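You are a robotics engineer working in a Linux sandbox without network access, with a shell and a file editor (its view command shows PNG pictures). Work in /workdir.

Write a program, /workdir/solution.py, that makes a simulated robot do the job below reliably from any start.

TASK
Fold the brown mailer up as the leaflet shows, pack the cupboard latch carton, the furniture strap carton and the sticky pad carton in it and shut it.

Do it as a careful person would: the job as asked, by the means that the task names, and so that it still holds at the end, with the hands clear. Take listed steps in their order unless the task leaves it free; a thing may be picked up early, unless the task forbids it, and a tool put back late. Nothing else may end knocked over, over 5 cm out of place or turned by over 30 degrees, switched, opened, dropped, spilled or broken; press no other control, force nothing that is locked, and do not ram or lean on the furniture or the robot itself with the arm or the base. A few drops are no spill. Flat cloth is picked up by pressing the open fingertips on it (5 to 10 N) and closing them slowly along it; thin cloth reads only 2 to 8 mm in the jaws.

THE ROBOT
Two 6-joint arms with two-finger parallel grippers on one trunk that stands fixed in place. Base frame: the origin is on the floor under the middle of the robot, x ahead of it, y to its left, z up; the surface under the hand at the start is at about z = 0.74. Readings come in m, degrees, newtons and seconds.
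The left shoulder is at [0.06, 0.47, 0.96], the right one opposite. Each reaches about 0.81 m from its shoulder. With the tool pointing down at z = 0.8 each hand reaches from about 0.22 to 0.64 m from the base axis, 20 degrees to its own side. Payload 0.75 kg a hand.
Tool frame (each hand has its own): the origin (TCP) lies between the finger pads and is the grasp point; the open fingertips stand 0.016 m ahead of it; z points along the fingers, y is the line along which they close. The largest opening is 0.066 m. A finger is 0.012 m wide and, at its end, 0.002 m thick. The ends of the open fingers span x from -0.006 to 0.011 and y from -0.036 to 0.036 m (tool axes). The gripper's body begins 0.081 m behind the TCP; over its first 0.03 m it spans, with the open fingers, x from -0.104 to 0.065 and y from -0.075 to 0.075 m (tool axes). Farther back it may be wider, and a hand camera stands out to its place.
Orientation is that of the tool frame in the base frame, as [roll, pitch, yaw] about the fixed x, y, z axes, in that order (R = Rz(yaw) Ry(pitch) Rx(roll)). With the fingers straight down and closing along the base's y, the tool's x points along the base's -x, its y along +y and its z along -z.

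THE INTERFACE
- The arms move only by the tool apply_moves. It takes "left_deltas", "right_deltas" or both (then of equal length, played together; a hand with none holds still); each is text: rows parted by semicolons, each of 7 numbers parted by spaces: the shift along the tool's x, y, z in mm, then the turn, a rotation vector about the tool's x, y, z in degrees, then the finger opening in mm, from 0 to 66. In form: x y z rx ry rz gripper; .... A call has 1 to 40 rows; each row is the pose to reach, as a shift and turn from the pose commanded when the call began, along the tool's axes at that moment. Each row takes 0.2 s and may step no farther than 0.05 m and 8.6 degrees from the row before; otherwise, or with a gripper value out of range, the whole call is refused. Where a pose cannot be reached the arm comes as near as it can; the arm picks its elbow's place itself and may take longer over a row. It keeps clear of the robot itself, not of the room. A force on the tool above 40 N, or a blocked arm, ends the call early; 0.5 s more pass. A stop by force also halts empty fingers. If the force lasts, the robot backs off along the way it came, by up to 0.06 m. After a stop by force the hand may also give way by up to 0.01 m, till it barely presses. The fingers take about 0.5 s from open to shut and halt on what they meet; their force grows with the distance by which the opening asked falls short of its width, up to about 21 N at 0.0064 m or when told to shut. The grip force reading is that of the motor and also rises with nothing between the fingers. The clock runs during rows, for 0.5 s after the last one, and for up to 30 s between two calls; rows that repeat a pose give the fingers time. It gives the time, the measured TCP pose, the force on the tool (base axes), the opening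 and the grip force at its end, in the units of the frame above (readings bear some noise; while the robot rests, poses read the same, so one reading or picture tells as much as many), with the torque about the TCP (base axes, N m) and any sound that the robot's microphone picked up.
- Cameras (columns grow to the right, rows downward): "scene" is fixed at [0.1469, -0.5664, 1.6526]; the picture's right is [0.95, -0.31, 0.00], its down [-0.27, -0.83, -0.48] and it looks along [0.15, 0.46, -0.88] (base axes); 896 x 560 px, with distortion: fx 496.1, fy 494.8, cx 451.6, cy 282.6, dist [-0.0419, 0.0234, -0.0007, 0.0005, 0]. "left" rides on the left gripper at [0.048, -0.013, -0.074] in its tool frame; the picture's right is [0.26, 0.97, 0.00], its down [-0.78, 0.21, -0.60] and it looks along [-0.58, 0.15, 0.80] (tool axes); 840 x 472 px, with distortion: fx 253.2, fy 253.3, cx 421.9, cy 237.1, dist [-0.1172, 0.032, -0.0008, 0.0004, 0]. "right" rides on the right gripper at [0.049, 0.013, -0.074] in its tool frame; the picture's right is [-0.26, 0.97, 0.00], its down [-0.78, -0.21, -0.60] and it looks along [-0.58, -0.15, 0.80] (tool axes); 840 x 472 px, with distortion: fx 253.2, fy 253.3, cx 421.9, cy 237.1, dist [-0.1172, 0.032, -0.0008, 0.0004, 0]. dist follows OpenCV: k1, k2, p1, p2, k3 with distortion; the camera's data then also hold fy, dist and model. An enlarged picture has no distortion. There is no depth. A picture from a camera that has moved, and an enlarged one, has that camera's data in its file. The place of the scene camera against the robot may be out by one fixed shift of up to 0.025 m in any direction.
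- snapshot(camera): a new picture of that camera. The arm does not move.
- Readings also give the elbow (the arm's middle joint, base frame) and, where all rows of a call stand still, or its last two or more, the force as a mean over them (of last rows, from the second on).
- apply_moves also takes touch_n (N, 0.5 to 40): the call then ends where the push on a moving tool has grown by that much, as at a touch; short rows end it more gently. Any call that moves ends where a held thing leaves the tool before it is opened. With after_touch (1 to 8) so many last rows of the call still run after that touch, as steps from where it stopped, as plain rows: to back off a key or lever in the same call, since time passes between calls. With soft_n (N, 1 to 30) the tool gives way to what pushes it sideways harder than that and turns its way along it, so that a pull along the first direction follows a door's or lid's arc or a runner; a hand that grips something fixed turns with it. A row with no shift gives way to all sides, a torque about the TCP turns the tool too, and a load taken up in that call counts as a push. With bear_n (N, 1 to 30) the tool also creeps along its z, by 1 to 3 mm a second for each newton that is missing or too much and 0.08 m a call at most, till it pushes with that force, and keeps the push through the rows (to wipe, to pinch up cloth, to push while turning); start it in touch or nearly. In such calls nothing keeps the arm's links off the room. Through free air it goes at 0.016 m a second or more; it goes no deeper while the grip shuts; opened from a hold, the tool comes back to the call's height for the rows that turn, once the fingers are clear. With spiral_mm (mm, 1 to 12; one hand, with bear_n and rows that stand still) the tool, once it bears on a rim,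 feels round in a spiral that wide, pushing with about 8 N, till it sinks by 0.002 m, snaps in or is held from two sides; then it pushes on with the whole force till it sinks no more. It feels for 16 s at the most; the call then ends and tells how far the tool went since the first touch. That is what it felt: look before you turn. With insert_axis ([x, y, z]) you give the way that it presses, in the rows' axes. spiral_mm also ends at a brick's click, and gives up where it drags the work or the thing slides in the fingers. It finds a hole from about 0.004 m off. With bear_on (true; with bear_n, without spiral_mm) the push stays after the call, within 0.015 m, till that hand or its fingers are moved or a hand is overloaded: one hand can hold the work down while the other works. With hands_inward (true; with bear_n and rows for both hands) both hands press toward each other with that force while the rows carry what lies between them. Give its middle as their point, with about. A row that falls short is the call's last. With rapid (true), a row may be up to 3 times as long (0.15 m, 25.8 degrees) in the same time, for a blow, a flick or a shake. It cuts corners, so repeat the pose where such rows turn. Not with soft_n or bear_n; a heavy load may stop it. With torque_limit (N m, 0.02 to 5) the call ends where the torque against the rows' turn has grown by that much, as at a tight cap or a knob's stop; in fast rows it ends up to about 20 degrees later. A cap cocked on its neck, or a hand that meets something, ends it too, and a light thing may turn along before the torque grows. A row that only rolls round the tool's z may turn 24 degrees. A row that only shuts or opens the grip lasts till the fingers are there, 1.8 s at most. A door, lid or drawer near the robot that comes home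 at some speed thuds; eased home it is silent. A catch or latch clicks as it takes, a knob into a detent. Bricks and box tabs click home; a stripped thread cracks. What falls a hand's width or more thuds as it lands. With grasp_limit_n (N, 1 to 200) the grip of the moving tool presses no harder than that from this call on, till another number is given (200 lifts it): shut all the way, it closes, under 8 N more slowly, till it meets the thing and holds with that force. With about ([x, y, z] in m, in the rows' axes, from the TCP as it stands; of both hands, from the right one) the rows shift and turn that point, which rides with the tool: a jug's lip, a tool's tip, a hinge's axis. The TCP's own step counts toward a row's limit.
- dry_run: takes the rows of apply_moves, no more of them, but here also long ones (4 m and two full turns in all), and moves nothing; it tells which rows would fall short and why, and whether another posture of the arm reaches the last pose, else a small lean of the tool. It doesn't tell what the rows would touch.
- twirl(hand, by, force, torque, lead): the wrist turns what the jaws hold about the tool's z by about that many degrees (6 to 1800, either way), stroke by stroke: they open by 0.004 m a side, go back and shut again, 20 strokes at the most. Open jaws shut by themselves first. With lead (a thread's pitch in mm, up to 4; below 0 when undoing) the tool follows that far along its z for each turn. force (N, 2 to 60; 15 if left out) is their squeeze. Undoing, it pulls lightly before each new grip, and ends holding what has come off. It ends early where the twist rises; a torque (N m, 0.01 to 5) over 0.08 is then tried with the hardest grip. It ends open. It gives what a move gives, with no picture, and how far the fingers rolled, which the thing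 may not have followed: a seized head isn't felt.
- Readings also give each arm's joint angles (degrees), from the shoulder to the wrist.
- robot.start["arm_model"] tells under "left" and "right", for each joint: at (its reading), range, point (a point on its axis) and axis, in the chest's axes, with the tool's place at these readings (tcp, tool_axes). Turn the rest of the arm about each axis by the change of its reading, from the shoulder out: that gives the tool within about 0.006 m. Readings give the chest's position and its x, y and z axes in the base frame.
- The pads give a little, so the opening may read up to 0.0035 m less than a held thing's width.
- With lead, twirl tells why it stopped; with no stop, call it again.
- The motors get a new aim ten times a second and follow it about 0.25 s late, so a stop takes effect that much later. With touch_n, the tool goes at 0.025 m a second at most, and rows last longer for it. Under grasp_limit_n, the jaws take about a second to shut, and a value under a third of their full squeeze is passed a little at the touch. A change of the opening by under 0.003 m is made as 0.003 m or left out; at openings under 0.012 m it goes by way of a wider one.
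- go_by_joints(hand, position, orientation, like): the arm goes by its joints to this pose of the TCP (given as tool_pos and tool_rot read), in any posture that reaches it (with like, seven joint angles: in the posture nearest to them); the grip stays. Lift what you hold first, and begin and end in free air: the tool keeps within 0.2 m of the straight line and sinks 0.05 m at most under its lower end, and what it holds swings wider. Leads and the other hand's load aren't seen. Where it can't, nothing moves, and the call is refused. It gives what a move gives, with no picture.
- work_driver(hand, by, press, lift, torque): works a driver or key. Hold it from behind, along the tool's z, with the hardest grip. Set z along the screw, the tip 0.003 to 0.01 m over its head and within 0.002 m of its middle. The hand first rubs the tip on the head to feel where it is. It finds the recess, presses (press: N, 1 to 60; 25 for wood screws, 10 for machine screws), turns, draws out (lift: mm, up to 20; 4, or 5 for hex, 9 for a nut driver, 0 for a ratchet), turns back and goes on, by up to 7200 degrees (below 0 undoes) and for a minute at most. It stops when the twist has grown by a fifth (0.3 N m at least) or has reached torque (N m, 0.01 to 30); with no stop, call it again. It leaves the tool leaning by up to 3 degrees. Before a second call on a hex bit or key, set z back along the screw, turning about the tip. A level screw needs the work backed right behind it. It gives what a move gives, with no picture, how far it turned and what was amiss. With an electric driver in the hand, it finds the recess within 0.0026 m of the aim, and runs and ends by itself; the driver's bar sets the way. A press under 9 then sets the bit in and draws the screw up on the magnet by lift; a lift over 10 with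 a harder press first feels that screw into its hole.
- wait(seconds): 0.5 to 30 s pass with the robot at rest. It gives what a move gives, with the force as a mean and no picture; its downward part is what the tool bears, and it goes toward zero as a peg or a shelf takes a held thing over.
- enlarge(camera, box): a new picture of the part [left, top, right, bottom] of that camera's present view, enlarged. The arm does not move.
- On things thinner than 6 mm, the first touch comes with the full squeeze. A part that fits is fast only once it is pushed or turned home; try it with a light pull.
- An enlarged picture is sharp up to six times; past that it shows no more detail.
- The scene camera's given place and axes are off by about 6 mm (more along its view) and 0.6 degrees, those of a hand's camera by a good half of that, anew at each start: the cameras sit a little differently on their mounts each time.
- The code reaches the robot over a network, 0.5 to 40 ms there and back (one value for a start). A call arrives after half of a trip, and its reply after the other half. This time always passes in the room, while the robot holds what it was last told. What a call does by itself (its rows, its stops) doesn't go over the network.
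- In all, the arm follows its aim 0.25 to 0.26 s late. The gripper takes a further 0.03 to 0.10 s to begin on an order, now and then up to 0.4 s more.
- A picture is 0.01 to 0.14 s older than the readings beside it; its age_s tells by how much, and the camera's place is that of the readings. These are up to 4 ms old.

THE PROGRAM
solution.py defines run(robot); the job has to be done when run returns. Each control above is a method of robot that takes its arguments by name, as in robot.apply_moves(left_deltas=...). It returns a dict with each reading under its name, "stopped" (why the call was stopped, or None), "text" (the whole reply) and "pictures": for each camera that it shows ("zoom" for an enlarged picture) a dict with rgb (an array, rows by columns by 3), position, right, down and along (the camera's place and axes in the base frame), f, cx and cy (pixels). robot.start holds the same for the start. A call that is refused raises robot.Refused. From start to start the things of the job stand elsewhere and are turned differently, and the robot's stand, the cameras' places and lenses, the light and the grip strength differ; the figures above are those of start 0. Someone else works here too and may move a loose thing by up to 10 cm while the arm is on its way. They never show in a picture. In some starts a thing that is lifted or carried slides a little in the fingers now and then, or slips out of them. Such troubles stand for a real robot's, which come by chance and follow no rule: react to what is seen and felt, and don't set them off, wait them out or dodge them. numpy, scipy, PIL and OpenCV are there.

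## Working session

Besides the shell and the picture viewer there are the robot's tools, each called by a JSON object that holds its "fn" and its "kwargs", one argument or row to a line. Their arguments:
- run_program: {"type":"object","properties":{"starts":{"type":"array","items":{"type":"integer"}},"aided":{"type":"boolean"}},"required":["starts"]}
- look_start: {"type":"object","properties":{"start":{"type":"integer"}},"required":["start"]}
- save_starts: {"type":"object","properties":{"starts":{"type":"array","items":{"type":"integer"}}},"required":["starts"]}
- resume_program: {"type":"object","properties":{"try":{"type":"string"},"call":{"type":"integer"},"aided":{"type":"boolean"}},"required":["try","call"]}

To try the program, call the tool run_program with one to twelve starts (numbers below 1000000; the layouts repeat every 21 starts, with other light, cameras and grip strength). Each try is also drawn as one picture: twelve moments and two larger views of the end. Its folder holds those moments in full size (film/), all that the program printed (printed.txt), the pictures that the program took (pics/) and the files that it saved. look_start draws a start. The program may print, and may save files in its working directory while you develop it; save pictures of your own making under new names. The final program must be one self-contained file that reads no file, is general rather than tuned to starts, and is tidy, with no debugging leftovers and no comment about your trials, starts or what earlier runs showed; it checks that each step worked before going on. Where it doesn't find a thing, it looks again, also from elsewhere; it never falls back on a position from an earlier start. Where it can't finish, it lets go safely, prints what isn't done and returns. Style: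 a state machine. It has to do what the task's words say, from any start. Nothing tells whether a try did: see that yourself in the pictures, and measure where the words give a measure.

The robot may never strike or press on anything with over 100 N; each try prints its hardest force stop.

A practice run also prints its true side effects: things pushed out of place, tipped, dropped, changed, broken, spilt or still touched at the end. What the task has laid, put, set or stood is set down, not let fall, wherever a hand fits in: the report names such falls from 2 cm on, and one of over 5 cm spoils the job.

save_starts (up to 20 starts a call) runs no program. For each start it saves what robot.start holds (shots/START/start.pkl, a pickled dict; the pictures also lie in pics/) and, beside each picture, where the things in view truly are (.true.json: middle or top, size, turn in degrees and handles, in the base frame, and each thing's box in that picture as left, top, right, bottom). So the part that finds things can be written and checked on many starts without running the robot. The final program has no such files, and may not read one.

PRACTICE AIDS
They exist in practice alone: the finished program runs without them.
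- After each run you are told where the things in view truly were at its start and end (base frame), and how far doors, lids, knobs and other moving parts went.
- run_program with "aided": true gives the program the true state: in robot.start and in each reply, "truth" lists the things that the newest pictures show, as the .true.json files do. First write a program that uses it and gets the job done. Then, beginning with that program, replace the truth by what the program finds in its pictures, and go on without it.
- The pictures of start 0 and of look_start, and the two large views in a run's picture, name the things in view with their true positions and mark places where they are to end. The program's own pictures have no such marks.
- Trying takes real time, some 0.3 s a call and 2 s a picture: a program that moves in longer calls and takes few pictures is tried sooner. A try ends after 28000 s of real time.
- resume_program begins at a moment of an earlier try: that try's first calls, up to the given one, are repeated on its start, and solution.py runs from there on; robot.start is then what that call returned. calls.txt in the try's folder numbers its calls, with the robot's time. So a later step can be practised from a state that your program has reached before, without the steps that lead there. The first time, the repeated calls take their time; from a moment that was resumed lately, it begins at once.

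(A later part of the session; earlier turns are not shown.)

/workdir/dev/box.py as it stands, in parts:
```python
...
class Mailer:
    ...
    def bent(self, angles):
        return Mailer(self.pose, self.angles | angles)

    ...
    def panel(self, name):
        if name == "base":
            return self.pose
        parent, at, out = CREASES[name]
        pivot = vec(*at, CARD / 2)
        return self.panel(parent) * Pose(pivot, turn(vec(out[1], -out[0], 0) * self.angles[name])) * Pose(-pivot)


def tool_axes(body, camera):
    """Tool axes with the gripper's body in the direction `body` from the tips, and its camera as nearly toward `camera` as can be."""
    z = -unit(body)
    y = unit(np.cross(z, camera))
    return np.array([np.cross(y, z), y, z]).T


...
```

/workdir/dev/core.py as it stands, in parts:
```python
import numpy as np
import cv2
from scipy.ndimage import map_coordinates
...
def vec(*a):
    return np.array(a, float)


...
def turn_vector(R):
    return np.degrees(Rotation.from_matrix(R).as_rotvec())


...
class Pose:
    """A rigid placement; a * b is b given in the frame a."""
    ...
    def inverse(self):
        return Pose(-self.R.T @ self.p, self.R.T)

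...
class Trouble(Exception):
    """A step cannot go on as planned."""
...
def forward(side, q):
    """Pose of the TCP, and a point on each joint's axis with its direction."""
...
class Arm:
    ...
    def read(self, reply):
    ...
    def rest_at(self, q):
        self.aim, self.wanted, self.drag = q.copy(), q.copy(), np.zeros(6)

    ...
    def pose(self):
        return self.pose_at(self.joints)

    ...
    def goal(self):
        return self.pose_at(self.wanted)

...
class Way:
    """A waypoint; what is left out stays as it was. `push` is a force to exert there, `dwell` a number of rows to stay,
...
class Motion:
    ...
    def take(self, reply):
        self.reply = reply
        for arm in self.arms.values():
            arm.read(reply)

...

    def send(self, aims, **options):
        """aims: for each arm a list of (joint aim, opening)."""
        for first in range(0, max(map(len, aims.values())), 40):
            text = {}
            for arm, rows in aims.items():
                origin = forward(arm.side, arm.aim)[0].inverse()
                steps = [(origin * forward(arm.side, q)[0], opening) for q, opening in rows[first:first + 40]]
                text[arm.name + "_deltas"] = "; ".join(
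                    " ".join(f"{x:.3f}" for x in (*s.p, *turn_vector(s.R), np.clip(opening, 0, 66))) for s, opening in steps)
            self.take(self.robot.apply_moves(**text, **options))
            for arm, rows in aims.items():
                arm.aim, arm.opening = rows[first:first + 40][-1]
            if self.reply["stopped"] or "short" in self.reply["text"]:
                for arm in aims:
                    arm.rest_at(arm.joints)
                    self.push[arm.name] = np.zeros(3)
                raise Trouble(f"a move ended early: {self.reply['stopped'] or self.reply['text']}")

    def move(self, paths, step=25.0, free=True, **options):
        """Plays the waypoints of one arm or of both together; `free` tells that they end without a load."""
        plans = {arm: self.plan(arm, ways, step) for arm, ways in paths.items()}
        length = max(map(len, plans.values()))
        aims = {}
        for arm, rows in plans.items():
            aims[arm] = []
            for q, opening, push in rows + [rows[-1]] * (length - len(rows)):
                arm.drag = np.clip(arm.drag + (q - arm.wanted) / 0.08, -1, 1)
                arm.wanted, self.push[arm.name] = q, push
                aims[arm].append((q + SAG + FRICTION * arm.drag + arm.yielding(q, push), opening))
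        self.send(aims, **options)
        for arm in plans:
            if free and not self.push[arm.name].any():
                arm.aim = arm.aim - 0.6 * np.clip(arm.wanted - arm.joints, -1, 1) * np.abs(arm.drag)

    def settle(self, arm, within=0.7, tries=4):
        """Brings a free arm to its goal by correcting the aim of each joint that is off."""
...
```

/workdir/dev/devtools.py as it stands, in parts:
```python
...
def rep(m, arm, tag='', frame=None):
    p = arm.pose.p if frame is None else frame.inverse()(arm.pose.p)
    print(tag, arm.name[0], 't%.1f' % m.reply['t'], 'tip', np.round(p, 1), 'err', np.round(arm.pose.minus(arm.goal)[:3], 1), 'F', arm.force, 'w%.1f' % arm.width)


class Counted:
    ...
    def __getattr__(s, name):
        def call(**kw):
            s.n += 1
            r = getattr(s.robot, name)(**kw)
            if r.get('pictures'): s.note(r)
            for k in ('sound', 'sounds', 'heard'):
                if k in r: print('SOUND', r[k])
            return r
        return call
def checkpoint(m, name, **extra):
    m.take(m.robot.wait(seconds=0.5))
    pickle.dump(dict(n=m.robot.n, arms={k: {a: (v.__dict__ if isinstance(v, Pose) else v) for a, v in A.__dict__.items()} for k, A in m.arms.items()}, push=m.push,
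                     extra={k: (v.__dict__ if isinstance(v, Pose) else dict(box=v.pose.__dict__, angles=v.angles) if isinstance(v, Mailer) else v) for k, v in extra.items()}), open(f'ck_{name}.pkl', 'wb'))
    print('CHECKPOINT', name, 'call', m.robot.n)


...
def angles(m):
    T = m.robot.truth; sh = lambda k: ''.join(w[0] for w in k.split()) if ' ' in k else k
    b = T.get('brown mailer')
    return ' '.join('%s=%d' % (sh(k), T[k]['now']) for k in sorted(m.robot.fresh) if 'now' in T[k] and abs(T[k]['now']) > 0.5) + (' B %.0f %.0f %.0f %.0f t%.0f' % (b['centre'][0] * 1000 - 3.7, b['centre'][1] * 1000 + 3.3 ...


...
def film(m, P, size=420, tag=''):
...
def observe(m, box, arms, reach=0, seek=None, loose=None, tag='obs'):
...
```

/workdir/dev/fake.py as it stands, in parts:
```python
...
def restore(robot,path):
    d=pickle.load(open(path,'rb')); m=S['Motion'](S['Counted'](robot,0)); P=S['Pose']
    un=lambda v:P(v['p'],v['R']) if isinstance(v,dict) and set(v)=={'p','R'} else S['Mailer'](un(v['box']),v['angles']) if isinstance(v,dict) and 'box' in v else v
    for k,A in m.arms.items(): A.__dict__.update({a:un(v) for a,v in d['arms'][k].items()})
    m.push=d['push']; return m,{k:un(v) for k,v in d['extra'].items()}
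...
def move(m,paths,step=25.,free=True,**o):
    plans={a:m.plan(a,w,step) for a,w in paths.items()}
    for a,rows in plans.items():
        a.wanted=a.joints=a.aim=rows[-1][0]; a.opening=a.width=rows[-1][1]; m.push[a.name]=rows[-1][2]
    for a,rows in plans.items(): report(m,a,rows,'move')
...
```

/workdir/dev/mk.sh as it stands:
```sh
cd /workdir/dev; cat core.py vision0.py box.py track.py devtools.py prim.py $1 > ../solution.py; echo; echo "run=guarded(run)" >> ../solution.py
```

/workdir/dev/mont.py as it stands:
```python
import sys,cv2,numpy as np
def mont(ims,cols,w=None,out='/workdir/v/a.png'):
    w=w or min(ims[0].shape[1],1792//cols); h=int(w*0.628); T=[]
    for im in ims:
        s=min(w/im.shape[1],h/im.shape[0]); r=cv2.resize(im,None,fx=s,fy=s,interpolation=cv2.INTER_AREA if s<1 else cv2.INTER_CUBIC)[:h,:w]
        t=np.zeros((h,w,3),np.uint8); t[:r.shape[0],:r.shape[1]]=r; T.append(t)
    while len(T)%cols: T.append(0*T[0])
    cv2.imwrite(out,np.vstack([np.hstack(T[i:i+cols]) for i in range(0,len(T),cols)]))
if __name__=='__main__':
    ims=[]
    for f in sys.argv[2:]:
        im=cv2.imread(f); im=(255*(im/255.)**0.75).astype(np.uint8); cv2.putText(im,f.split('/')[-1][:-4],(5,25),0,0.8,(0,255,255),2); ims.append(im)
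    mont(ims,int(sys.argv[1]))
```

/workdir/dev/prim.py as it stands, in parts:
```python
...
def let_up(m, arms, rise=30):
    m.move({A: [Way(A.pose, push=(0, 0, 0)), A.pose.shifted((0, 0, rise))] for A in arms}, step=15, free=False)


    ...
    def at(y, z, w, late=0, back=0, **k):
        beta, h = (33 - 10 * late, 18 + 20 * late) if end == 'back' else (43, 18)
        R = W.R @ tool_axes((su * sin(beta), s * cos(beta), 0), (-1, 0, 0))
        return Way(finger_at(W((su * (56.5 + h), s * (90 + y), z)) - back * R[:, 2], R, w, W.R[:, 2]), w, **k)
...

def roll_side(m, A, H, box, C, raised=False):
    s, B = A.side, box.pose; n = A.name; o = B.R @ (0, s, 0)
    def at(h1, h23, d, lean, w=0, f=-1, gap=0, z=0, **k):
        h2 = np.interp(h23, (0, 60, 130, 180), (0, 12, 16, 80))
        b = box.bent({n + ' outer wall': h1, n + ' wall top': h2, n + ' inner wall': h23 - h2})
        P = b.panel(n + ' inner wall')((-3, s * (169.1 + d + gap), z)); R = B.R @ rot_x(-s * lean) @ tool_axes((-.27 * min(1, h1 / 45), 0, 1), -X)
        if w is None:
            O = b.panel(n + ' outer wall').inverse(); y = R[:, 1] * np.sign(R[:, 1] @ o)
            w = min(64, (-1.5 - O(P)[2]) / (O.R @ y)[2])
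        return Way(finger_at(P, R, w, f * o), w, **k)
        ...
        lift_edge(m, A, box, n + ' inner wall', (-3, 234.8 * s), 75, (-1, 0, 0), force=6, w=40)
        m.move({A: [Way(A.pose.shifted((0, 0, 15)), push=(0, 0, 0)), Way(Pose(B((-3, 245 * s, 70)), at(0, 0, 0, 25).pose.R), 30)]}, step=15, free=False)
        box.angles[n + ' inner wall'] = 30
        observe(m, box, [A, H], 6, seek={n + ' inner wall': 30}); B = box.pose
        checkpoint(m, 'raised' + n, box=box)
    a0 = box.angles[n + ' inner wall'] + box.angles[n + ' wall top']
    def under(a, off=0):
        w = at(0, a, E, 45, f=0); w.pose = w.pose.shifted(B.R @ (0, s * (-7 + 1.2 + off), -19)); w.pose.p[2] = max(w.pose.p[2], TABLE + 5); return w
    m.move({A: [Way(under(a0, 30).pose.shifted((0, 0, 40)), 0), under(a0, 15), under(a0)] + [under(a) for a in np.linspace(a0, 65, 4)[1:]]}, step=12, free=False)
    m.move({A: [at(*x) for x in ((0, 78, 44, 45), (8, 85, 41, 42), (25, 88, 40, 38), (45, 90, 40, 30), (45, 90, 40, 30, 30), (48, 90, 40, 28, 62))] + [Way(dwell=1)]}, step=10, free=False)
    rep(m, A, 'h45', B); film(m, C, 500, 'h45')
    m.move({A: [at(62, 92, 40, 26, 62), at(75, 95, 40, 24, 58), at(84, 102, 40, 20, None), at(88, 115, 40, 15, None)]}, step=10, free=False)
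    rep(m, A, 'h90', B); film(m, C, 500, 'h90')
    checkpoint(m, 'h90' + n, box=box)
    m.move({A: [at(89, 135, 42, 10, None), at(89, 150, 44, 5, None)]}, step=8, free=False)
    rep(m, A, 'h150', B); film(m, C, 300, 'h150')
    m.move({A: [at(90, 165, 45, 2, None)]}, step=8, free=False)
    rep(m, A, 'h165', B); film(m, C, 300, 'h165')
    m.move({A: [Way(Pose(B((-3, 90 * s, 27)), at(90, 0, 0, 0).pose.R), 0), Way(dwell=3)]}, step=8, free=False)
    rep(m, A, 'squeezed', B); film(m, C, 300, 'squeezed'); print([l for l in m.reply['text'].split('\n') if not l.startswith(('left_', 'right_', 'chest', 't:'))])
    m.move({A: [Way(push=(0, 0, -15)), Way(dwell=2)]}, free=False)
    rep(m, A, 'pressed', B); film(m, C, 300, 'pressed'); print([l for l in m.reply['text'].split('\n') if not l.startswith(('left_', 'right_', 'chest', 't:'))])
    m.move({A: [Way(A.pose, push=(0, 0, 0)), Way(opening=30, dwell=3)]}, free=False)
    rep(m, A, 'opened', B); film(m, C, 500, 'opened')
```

View /workdir/v/a.png

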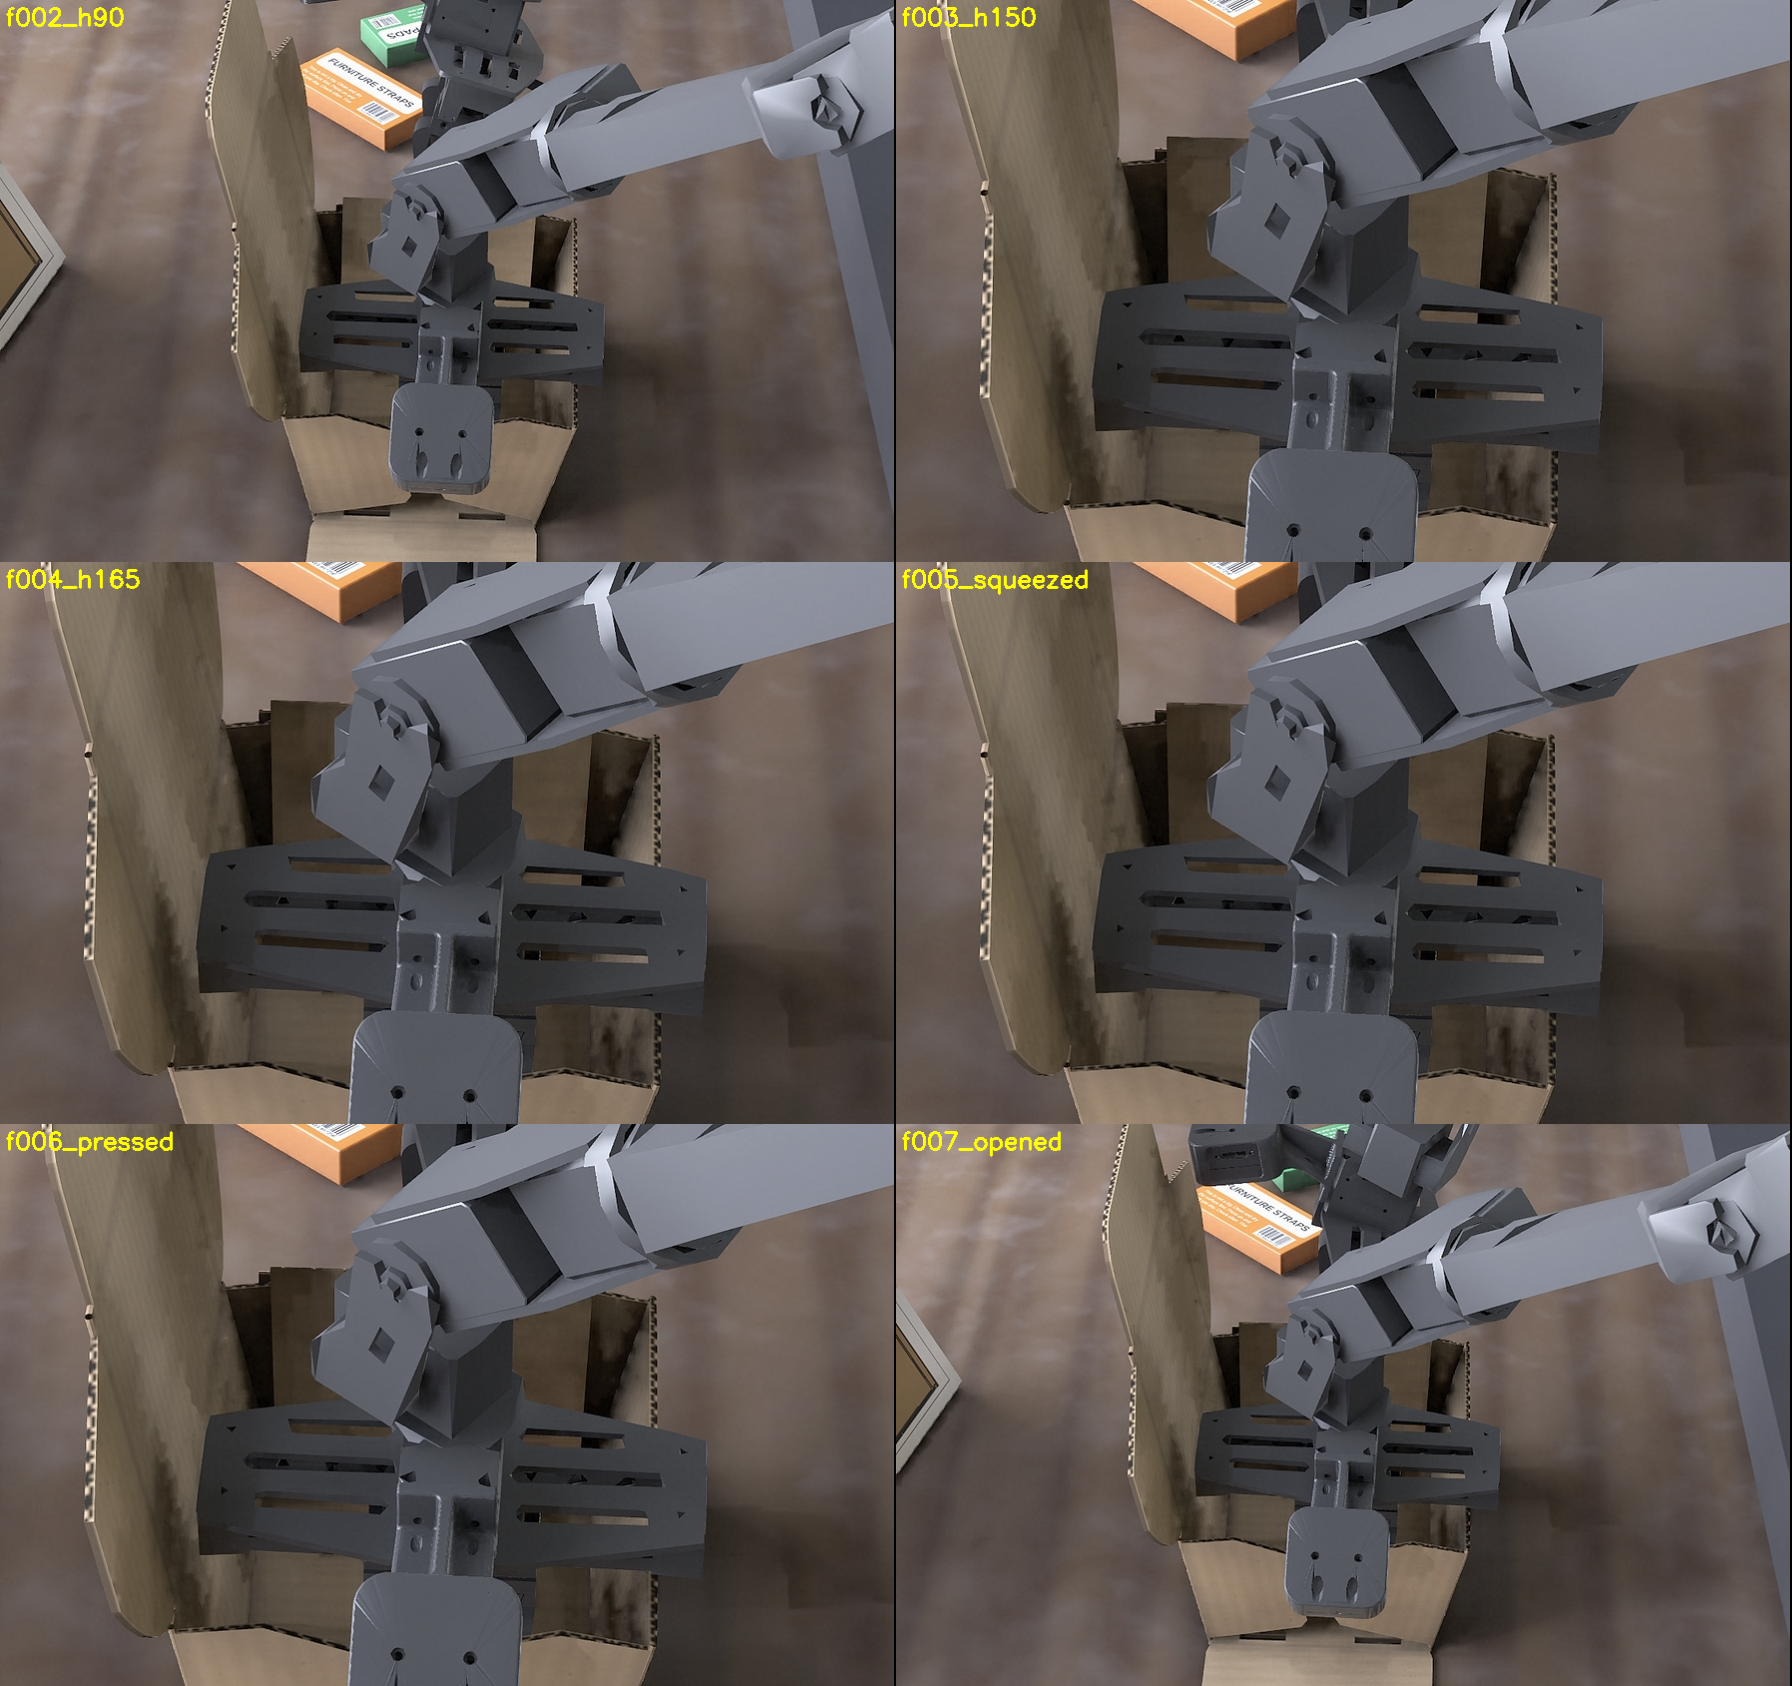

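```bash
cd /workdir/dev; cat >> prim.py <<'EOF'


def hold_ears(m, H, box, cam=1, force=20):
    s, B = H.side, box.pose; R = B.R @ tool_axes((0, .12 * s, 1), (0, s * cam, 0))
    def on(t, up=0, **k):
        b = box.bent({w: box.angles[w] * (1 - t) + 90 * t for w in ('front wall', 'back wall')})
        P = np.array([b.panel(f'{H.name} {e} ear')((su * (56.5 + 57), s * 131, 1.4)) for e, su in (('front', -1), ('back', 1))])
        return Way(Pose(P.mean(0) + (0, 0, up), R), min(66, np.linalg.norm(P[0] - P[1]) - 1.7), **k)
    m.move({H: [on(0, 60, roomy=True)]}); observe(m, box, [H], 4, loose={k: 4 for k in ('front wall', 'back wall', H.name + ' front ear', H.name + ' back ear')})
    m.move({H: [on(0, 10, dwell=2)]}); m.settle(H); rep(m, H, 'over', B)
    m.move({H: [on(0, -1, push=(0, 0, -2)), on(.5, push=(0, 0, -4)), on(1, push=(0, 0, -8)), Way(push=(0, 0, -force))]}, step=2, free=False); rep(m, H, 'held', B)
    box.angles.update({'front wall': 90, 'back wall': 90})
EOF
cat > e9.py <<'EOF'
def run(robot):
    m,ex=restore(robot,'/workdir/runs/032_start2/ck_raisedright.pkl'); L,R=m.arms['left'],m.arms['right']
    box=ex['box']; C=vec(400,-20,780)
    let_up(m,[L],110)
    hold_ears(m,L,box,-1); film(m,C,400,'held')
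    checkpoint(m,'held',box=box)
    roll_side(m,R,L,box,C,True)
EOF
sh mk.sh e9.py; python3 fake.py
```

```text
  ! let_up 915 move l fing/lfe=2
  ! hold_ears 1070 move l rail/llw=4 rail/lid=5
  ! roll_side 1044 move r fing/riw=-0
  ! roll_side 1050 move r dummy/lid=-1 dummy/tf=-1 dummy/rlw=1
  ! roll_side 1052 move r dummy/rlw=-0 dummy/lid=-1 dummy/tf=-1
  ! roll_side 1054 move r fing/rfe=-1 fing/rbe=-0 dummy/rlw=-0 dummy/lid=-1 dummy/tf=-1
  ! roll_side 1056 move r fing/rfe=-1 fing/rbe=-0 dummy/rlw=-0 dummy/lid=-1 dummy/tf=-1
  ! roll_side 1058 move r fing/rfe=-1 fing/rbe=-0 dummy/rlw=-0 dummy/lid=-1 dummy/tf=-1
ok
```

{"fn": "resume_program", "kwargs": {
  "try": "032_start2",
  "call": 312,
  "aided": true
}}

```text
start 2: the program ran to its end; ended at 420 s after 20 calls; force stops 0; side effects: mailer left front ear is still touched; mailer left back ear is still touched; mailer right side is still touched; mailer right inner is still touched; mailer left dust is still touched; picture: runs/035_start2/film.png
truly, at the start (base frame, m): brown mailer middle [0.323, -0.035, 0.741], turned -109.0 degrees; cupboard latch carton middle [0.394, 0.347, 0.748], turned -29.0 degrees; brown mailer inside top [0.327, -0.036, 0.743], turned -109.0 degrees; furniture strap carton middle [0.433, -0.279, 0.748], turned 149.0 degrees; sticky pad carton middle [0.417, -0.375, 0.748], turned 26.0 degrees; brown mailer left front ear middle [0.275, 0.103, 0.741], turned to -0.0 degrees (shut 90.0, open 0.0); brown mailer left outer wall middle [0.364, 0.087, 0.741], turned to -0.0 degrees (shut 90.0, open 0.0); brown mailer front wall middle [0.237, -0.006, 0.741], turned to 0.0 degrees (shut 90.0, open 0.0); brown mailer left wall top middle [0.376, 0.123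, 0.741], turned to 0.0 degrees (shut 90.0, open 0.0); brown mailer left inner wall middle [0.388, 0.158, 0.741], turned to 0.0 degrees (shut 90.0, open 0.0); brown mailer right inner wall middle [0.258, -0.227, 0.741], turned to 0.0 degrees (shut 90.0, open 0.0); brown mailer right wall top middle [0.27, -0.192, 0.741], turned to 0.0 degrees (shut 90.0, open 0.0); brown mailer right back ear middle [0.371, -0.172, 0.741], turned to 0.0 degrees (shut 90.0, open 0.0); brown mailer right outer wall middle [0.282, -0.156, 0.741], turned to -0.0 degrees (shut 90.0, open 0.0); brown mailer left back ear middle [0.445, 0.046, 0.741], turned to 0.0 degrees (shut 90.0, open 0.0); brown mailer right lid wing middle [0.459, -0.194, 0.741], turned to 0.0 degrees (shut 90.0, open 0.0)
truly, at the end (base frame, m): brown mailer middle [0.409, 0.013, 0.741], turned -92.0 degrees; cupboard latch carton middle [0.4, 0.378, 0.748], turned -12.0 degrees; brown mailer inside top [0.413, 0.012, 0.743], turned -92.0 degrees; furniture strap carton middle [0.455, -0.292, 0.748], turned 134.0 degrees; sticky pad carton middle [0.417, -0.375, 0.748], turned 26.0 degrees; brown mailer right inner wall middle [0.406, -0.065, 0.784], turned to 130.4 degrees (shut 90.0, open 0.0); brown mailer right outer wall middle [0.405, -0.08, 0.776], turned to 90.3 degrees (shut 90.0, open 0.0); brown mailer right wall top middle [0.405, -0.078, 0.814], turned to 29.1 degrees (shut 90.0, open 0.0); brown mailer right front ear middle [0.372, -0.076, 0.776], turned to 90.1 degrees (shut 90.0, open 0.0); brown mailer right back ear middle [0.44, -0.079, 0.777], turned to 89.9 degrees (shut 90.0, open 0.0); brown mailer left front ear middle [0.379, 0.101, 0.776], turned to 97.4 degrees (shut 90.0, open 0.0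); brown mailer left back ear middle [0.448, 0.098, 0.777], turned to 95.9 degrees (shut 90.0, open 0.0); brown mailer left outer wall middle [0.414, 0.141, 0.742], turned to 0.1 degrees (shut 90.0, open 0.0); brown mailer left lid wing middle [0.485, 0.117, 0.864], turned to -1.1 degrees (shut 90.0, open 0.0); brown mailer front wall middle [0.35, 0.015, 0.776], turned to 85.9 degrees (shut 90.0, open 0.0); brown mailer left wall top middle [0.416, 0.178, 0.742], turned to -0.1 degrees (shut 90.0, open 0.0)
truly, parts that move: brown mailer left front ear turns from 90 (shut) to 0 (open) degrees: -0 at the start, -0 to 97.4 on the way, 97.4 at the end; brown mailer left outer wall turns from 90 (shut) to 0 (open) degrees: -0 at the start, -0 to 0.1 on the way, 0.1 at the end; brown mailer front wall turns from 90 (shut) to 0 (open) degrees: 0 at the start, 0 to 87 on the way, 85.9 at the end; brown mailer left wall top turns from 90 (shut) to 0 (open) degrees: 0 at the start, -0.1 to 0 on the way, -0.1 at the end; brown mailer left inner wall turns from 90 (shut) to 0 (open) degrees: 0 at the start, 0 to 0 on the way, 0 at the end; brown mailer right inner wall turns from 90 (shut) to 0 (open) degrees: 0 at the start, 0 to 133.2 on the way, 130.4 at the end; brown mailer right wall top turns from 90 (shut) to 0 (open) degrees: 0 at the start, 0 to 29.1 on the way, 29.1 at the end; brown mailer right back ear turns from 90 (shut) to 0 (open) degrees: 0 at the start, 0 to 90.6 on the way, 89.9 at the end
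  <1 obs> [403.8  15.7] -2.0 fw=74~0.6 bw=79~0.5 lfe=92~0.5 lbe=88~0.6 147/173 | bw=78 lbe=90 lfe=90 lid=0 riw=28 rwt=2 B 405 15 0 -1 t0
over l t400.7 tip [-2.6 92.  76.7] err [0.4 0.2 0.4] F [0.3 0.2 1.6] w59.2
held l t404.2 tip [-0.9 90.1 58.3] err [-0.7 -1.7 -0. ] F [-2.  -0.3 26.2] w26.0
  [2 held] bw=83 fw=86 lbe=92 lfe=94 llw=0 lid=-1 riw=28 rwt=2 B 405 15 0 -1 t0
CHECKPOINT held call 323
h45 r t412.8 tip [   0.6 -140.3   74.3] err [3.7 0.9 2.5] F [4.1 2.  0.5] w62.0
  [3 h45] lbe=93 lfe=94 llw=-1 rbe=90 rfe=90 riw=61 row=59 rwt=13 B 405 15 0 -1 t0
h90 r t415.1 tip [  0.3 -76.6  58.5] err [3.4 0.7 1.5] F [-4.3 -3.8  2.8] w42.5
  [4 h90] lbe=93 lfe=95 llw=-1 rbe=90 rfe=90 riw=95 row=90 rwt=17 B 405 15 0 -1 t0
CHECKPOINT h90right call 329
h150 r t418.0 tip [  1.2 -80.9  37.8] err [4.2 0.5 0.7] F [-3.4 -5.   1.7] w29.5
  [5 h150] fw=87 lbe=93 lfe=95 llw=-1 rbe=89 rfe=90 riw=133 row=89 rwt=14 B 405 15 0 -1 t0
FAILED Trouble a move ended early: stopped in row 1 (right hand): the held thing left the tool; the commanded pose is now the measured one [('run', 1078), ('roll_side', 1052), ('move', 295), ('send', 864), ('send', 282)] roll_side(m,R,L,box,C,True)
```

```bash
cd /workdir/dev; python3 - <<'EOF'
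s=open('core.py').read()
old=s[s.index("    def send(self, aims, **options):"):s.index("    def move(self, paths")]
new='''    def send(self, aims, **options):
        """aims: for each arm a list of (joint aim, opening)."""
        first, length = 0, max(map(len, aims.values()))
        while first < length:
            text = {}
            for arm, rows in aims.items():
                origin = forward(arm.side, arm.aim)[0].inverse()
                steps = [(origin * forward(arm.side, q)[0], opening) for q, opening in rows[first:first + 40]]
                text[arm.name + "_deltas"] = "; ".join(
                    " ".join(f"{x:.3f}" for x in (*s.p, *turn_vector(s.R), np.clip(opening, 0, 66))) for s, opening in steps)
            self.take(self.robot.apply_moves(**text, **options))
            stop = self.reply["stopped"]
            if stop and "left the tool" in stop:
                print(self.reply["text"])
                first += int(re.search(r"row (\\d+)", stop + " row 40")[1]) - 1
                for arm in aims:
                    arm.aim = arm.joints
                continue
            if stop or "short" in self.reply["text"]:
                for arm in aims:
                    arm.rest_at(arm.joints)
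                    self.push[arm.name] = np.zeros(3)
                raise Trouble(f"a move ended early: {stop or self.reply['text']}")
            for arm, rows in aims.items():
                arm.aim, arm.opening = rows[first:first + 40][-1]
            first += 40

'''
s=s.replace(old,new).replace("import numpy as np\n","import re\n\nimport numpy as np\n",1)
open('core.py','w').write(s)
s=open('prim.py').read()
s=s.replace("def roll_side(m, A, H, box, C, raised=False):","def roll_side(m, A, H, box, C, raised=False, late=False):")
a=s.index("    m.move({A: [Way(under(a0, 30)"); b=s.index("    m.move({A: [at(89, 135, 42")
s=s[:a]+"    if not late:\n"+"".join("    "+l+"\n" for l in s[a:b].splitlines())+s[b:]
s=s.replace("rep(m, A, 'h165', B);","rep(m, A, 'h165', B); rep(m, H, 'holder', B);")
open('prim.py','w').write(s)
EOF
cat > e9.py <<'EOF'
def run(robot):
    m,ex=restore(robot,'/workdir/runs/035_start2/ck_h90right.pkl'); L,R=m.arms['left'],m.arms['right']
    box=ex['box']; C=vec(400,-20,780)
    roll_side(m,R,L,box,C,True,True)
EOF
sh mk.sh e9.py; python3 fake.py | tail -1
```

```text
ok
```

{"fn": "resume_program", "kwargs": {
  "try": "035_start2",
  "call": 329,
  "aided": true
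}}

```text
start 2: the program ran to its end; ended at 428 s after 12 calls; force stops 0; side effects: mailer left front ear is still touched; mailer left back ear is still touched; mailer right inner is still touched; mailer left dust is still touched; picture: runs/036_start2/film.png
truly, at the start (base frame, m): brown mailer middle [0.323, -0.035, 0.741], turned -109.0 degrees; cupboard latch carton middle [0.394, 0.347, 0.748], turned -29.0 degrees; brown mailer inside top [0.327, -0.036, 0.743], turned -109.0 degrees; furniture strap carton middle [0.433, -0.279, 0.748], turned 149.0 degrees; sticky pad carton middle [0.417, -0.375, 0.748], turned 26.0 degrees; brown mailer left front ear middle [0.275, 0.103, 0.741], turned to -0.0 degrees (shut 90.0, open 0.0); brown mailer left outer wall middle [0.364, 0.087, 0.741], turned to -0.0 degrees (shut 90.0, open 0.0); brown mailer front wall middle [0.237, -0.006, 0.741], turned to 0.0 degrees (shut 90.0, open 0.0); brown mailer left wall top middle [0.376, 0.123, 0.741], turned to 0.0 degrees (shut 90.0, open 0.0); brown mailer left inner wall middle [0.388, 0.158, 0.741], turned to 0.0 degrees (shut 90.0, open 0.0); brown mailer right inner wall middle [0.258, -0.227, 0.741], turned to 0.0 degrees (shut 90.0, open 0.0); brown mailer right wall top middle [0.27, -0.192, 0.741], turned to 0.0 degrees (shut 90.0, open 0.0); brown mailer right back ear middle [0.371, -0.172, 0.741], turned to 0.0 degrees (shut 90.0, open 0.0); brown mailer right outer wall middle [0.282, -0.156, 0.741], turned to -0.0 degrees (shut 90.0, open 0.0); brown mailer left back ear middle [0.445, 0.046, 0.741], turned to 0.0 degrees (shut 90.0, open 0.0); brown mailer right lid wing middle [0.459, -0.194, 0.741], turned to 0.0 degrees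 (shut 90.0, open 0.0)
truly, at the end (base frame, m): brown mailer middle [0.409, 0.011, 0.741], turned -92.0 degrees; cupboard latch carton middle [0.4, 0.378, 0.748], turned -12.0 degrees; brown mailer inside top [0.413, 0.011, 0.743], turned -92.0 degrees; furniture strap carton middle [0.455, -0.292, 0.748], turned 134.0 degrees; sticky pad carton middle [0.417, -0.375, 0.748], turned 26.0 degrees; brown mailer right inner wall middle [0.406, -0.064, 0.785], turned to 112.3 degrees (shut 90.0, open 0.0); brown mailer right wall top middle [0.405, -0.081, 0.813], turned to 43.4 degrees (shut 90.0, open 0.0); brown mailer right outer wall middle [0.405, -0.083, 0.776], turned to 88.8 degrees (shut 90.0, open 0.0); brown mailer right front ear middle [0.372, -0.077, 0.776], turned to 89.5 degrees (shut 90.0, open 0.0); brown mailer right back ear middle [0.44, -0.08, 0.777], turned to 89.3 degrees (shut 90.0, open 0.0); brown mailer left front ear middle [0.379, 0.1, 0.776], turned to 95.6 degrees (shut 90.0, open 0.0); brown mailer left back ear middle [0.448, 0.098, 0.777], turned to 94.1 degrees (shut 90.0, open 0.0); brown mailer left outer wall middle [0.414, 0.139, 0.742], turned to 0.4 degrees (shut 90.0, open 0.0); brown mailer left lid wing middle [0.485, 0.116, 0.864], turned to -1.2 degrees (shut 90.0, open 0.0); brown mailer right lid wing middle [0.476, -0.099, 0.864], turned to 0.1 degrees (shut 90.0, open 0.0); brown mailer left wall top middle [0.416, 0.177, 0.742], turned to -0.1 degrees (shut 90.0, open 0.0)
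truly, parts that move: brown mailer left front ear turns from 90 (shut) to 0 (open) degrees: -0 at the start, -0 to 97.3 on the way, 95.6 at the end; brown mailer left outer wall turns from 90 (shut) to 0 (open) degrees: -0 at the start, -0 to 0.4 on the way, 0.4 at the end; brown mailer front wall turns from 90 (shut) to 0 (open) degrees: 0 at the start, 0 to 87 on the way, 85.9 at the end; brown mailer left wall top turns from 90 (shut) to 0 (open) degrees: 0 at the start, -0.1 to 0 on the way, -0.1 at the end; brown mailer left inner wall turns from 90 (shut) to 0 (open) degrees: 0 at the start, 0 to 0 on the way, 0 at the end; brown mailer right inner wall turns from 90 (shut) to 0 (open) degrees: 0 at the start, 0 to 133.2 on the way, 112.3 at the end; brown mailer right wall top turns from 90 (shut) to 0 (open) degrees: 0 at the start, 0 to 59.3 on the way, 43.4 at the end; brown mailer right back ear turns from 90 (shut) to 0 (open) degrees: 0 at the start, 0 to 90.6 on the way, 89.3 at the end
h150 r t418.0 tip [  1.  -80.7  37.7] err [4.  0.8 0.6] F [-2.2 -4.5  2.1] w29.5
  [1 h150] fw=87 lbe=93 lfe=95 llw=-1 rbe=89 rfe=90 riw=133 row=89 rwt=14 B 405 15 0 -1 t0
t: 419.7
left_tool_pos: [0.4112, 0.1034, 0.8218]
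left_tool_rot: [179.8, -11.6, -95.9]
left_wrist_force: [1.8, -1.3, 4.3]
left_ft_torque: [0.08, 0.11, -0.04]
left_gripper_width: 0.0285
left_gripper_force: 0.1
left_joint angles: [42.6, 35.8, 0.0, 84.4, 11.8, 53.5, 120.1]
left_elbow: [0.2249, 0.319, 1.1678]
right_tool_pos: [0.4033, -0.0771, 0.7894]
right_tool_rot: [176.1, 13.0, 173.3]
right_wrist_force: [1.0, 1.9, 0.5]
right_ft_torque: [0.0, 0.07, 0.01]
right_gripper_width: 0.0226
right_gripper_force: 0.6
right_joint angles: [52.3, 39.9, 0.0, 84.3, -12.6, 46.4, 66.5]
right_elbow: [0.2048, -0.2821, 1.1521]
right joints allow a turn about the tool's z of: [110.0, -240.0]
chest position: [-0.0002, 0.0001, 0.96]
chest axes: [[1.0, 0.0, 0.0001], [0.0, 1.0, 0.0], [-0.0001, 0.0, 1.0]]
stopped in row 1 (right hand): the held thing left the tool; the commanded pose is now the measured one
h165 r t421.0 tip [ -0.5 -83.4  32.5] err [2.5 1.9 2.4] F [0.7 2.3 0.3] w23.2
holder l t421.0 tip [ 0.1 86.9 59.7] err [-0.1 -3.1  1.4] F [ 2.  -1.2  2.7] w29.1
  [2 h165] fw=85 lbe=95 lfe=96 llw=-1 rbe=89 rfe=90 riw=132 row=90 rwt=25 B 405 15 1 -1 t0
squeezed r t423.1 tip [ -0.8 -88.9  33. ] err [2.2 1.1 6. ] F [-2.2 -3.8 -0.2] w10.9
  [3 squeezed] fw=85 lbe=95 lfe=97 llw=-1 rbe=90 rfe=90 riw=124 row=90 rwt=50 B 405 15 1 -2 t0
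["right joints allow a turn about the tool's z of: [110.0, -240.0]"]
pressed r t425.2 tip [ -1.  -89.9  31.3] err [2.  0.  4.3] F [-1.5 -2.2 16. ] w8.1
  [4 pressed] lbe=95 lfe=97 llw=-1 rbe=89 rfe=89 riw=120 row=90 rwt=59 B 405 16 0 -2 t0
["right joints allow a turn about the tool's z of: [110.0, -240.0]"]
opened r t427.8 tip [  0.7 -87.3  38.5] err [1.9 2.5 7.3] F [ 2.2  2.5 -3.3] w30.4
  [5 opened] lbe=94 lfe=95 llw=-1 rbe=89 rfe=89 riw=112 row=88 rwt=43 B 405 14 0 -1 t0
```

```bash
cd /workdir/dev; cat chk.py | head -40; python3 /workdir/dev/mont.py 2 ../runs/036_start2/f004*.png ../runs/036_start2/f005*.png
```

```text
for _f in ('core','vision0','box'): exec(open('/workdir/dev/%s.py'%_f).read())
np.set_printoptions(precision=1, suppress=True, linewidth=170)
def _fr(z0,x0,y0,z1,x1,y1,n=5):
    P=[]
    for t in np.linspace(0,1,max(2,int(abs(z1-z0)/5))):
        xa=np.array(x0)*(1-t)+np.array(x1)*t; ya=np.array(y0)*(1-t)+np.array(y1)*t; z=-(z0*(1-t)+z1*t)
        nx=max(2,int(abs(xa[1]-xa[0])/6)+1); ny=max(2,int(abs(ya[1]-ya[0])/6)+1)
        for i,x in enumerate(np.linspace(*xa,nx)):
            for j,y in enumerate(np.linspace(*ya,ny)):
                if i in(0,nx-1) or j in(0,ny-1) or t in(0,1): P.append((x,y,z))
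    return np.array(P)
_FING=np.vstack([_fr(0,(-4.9,4.9),(0,1.7),50,(-25,22),(4.9,24)),_fr(50,(-25,22),(4.9,24),81,(-28,25),(8,37))])
_BODY={'rail':_fr(81,(-22,18),(-75,75),110,(-22,18),(-75,75)),'cam':_fr(90,(25,63),(-22,22),125,(25,63),(-22,22)),
 'dummy':_fr(116,(-107,-30),(-22,22),156,(-107,-30),(-22,22)),'wrist':_fr(110,(-30,30),(-32,32),235,(-30,30),(-32,32))}
def parts(pose,w):
    F=np.vstack([_FING+(0,w/2,0),(_FING+(0,w/2,0))*(1,-1,1)])
    d={'tip':F[F[:,2]>-12],'fing':F[F[:,2]<=-12]}|_BODY
    return {k:pose(v) for k,v in d.items()}
def poly_dist(poly,Q):
    a=poly;b=np.roll(poly,-1,0);e=b-a
    t=np.clip(((Q[:,None,:2]-a)*e).sum(-1)/(e*e).sum(-1),0,1); d=np.linalg.norm(Q[:,None,:2]-a-t[...,None]*e,axis=-1).min(1)
    cr=e[:,0]*(Q[:,None,1]-a[:,1])-e[:,1]*(Q[:,None,0]-a[:,0]); ins=(cr<=0).all(1)|(cr>=0).all(1)
    return np.hypot(np.where(ins,0,d),Q[:,2]-1.4)-1.4
NEAR={1:vec(45,0,100,0,70,0),-1:vec(45,0,100,0,70,0)}
def check(tag,side,pose,w,box=None,other=None,lim=12,skip=(),leaf=600):
    q=backward(side,pose*TIP.inverse(),NEAR[side]); out=[]
    if q is not None: NEAR[side]=q
    P=parts(pose,w)
    for k,p in P.items():
        if k!='tip' and p[:,2].min()-TABLE<lim: out.append('%s/table %.0f'%(k,p[:,2].min()-TABLE))
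        d=np.hypot(np.maximum(p[:,0]-170,0),np.maximum(p[:,2]-833,0)).min()
        if d<lim+10: out.append('%s/platform %.0f'%(k,d))
        d=(leaf+0.2*(p[:,2]-TABLE)-p[:,0]).min()
        if d<lim: out.append('%s/leaflet %.0f'%(k,d))
        if box:
            for n,poly in PANELS.items():
                if n in skip: continue
                d=poly_dist(poly,box.panel(n).inverse()(p)).min()
                if d<(lim if k not in('tip','fing') else 3): out.append('%s/%s %.0f'%(k,''.join(x[0] for x in n.split()) if ' ' in n else n,d))
    if other:
```

View /workdir/v/a.png

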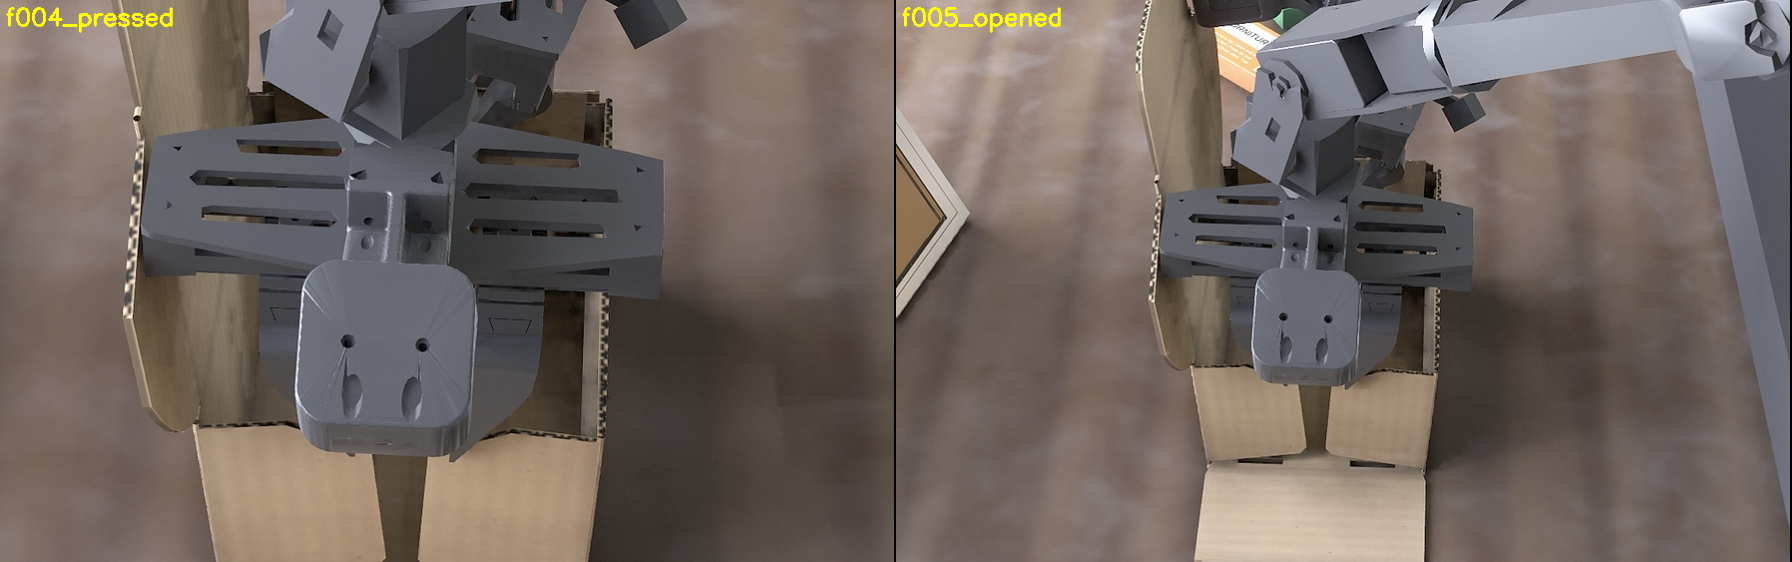

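```bash
cd /workdir/dev; python3 - <<'EOF'
s=open('core.py').read()
s=s.replace('''                print(self.reply["text"])
''','')
s=s.replace('''                for arm in aims:
                    arm.aim = arm.joints
                continue
''','''                aims = {arm: aims.get(arm) or [(arm.aim, arm.opening)] * length for arm in self.arms.values()}
                for arm in aims:
                    arm.aim = arm.joints
                continue
''').replace('''                for arm in aims:
                    arm.rest_at(arm.joints)''','''                for arm in self.arms.values():
                    arm.rest_at(arm.joints)''')
open('core.py','w').write(s)
s=open('prim.py').read()
a=s.index("    m.move({A: [Way(Pose(B((-3, 90 * s, 27))"); b=s.index("def hold_ears")
s=s[:a]+'''    m.move({A: [Way(Pose(B((-3, 90 * s, 22)), at(90, 0, 0, 0).pose.R), 0), Way(dwell=3)]}, step=8, free=False)
    rep(m, A, 'squeezed', B); film(m, C, 300, 'squeezed')
    checkpoint(m, 'squeezed', box=box)
    for f in (15, 22, 27, 27):
        m.move({A: [Way(Pose(A.pose.p * Z + A.goal.p * (1 - Z), A.goal.R), push=(0, 0, -f)), Way(dwell=5)]}, free=False)
        rep(m, A, 'pressed', B); film(m, C, 300, 'pressed')
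    m.move({A: [Way(A.pose, push=(0, 0, 0)), Way(opening=30, dwell=3)]}, free=False)
    rep(m, A, 'opened', B); film(m, C, 500, 'opened')


'''+s[b:]
open('prim.py','w').write(s)
s=open('devtools.py').read()
s=s.replace('''            for k in ('sound', 'sounds', 'heard'):
                if k in r: print('SOUND', r[k])
''','''            for l in r.get('text', '').split('\\n') if name in ('apply_moves', 'wait') else ():
                if l and not l.startswith(('left', 'right', 'chest', 't:')): print('TEXT', l[:110])
''')
open('devtools.py','w').write(s)
EOF
sh mk.sh e9.py; python3 fake.py | tail -1
```

```text
ok
```

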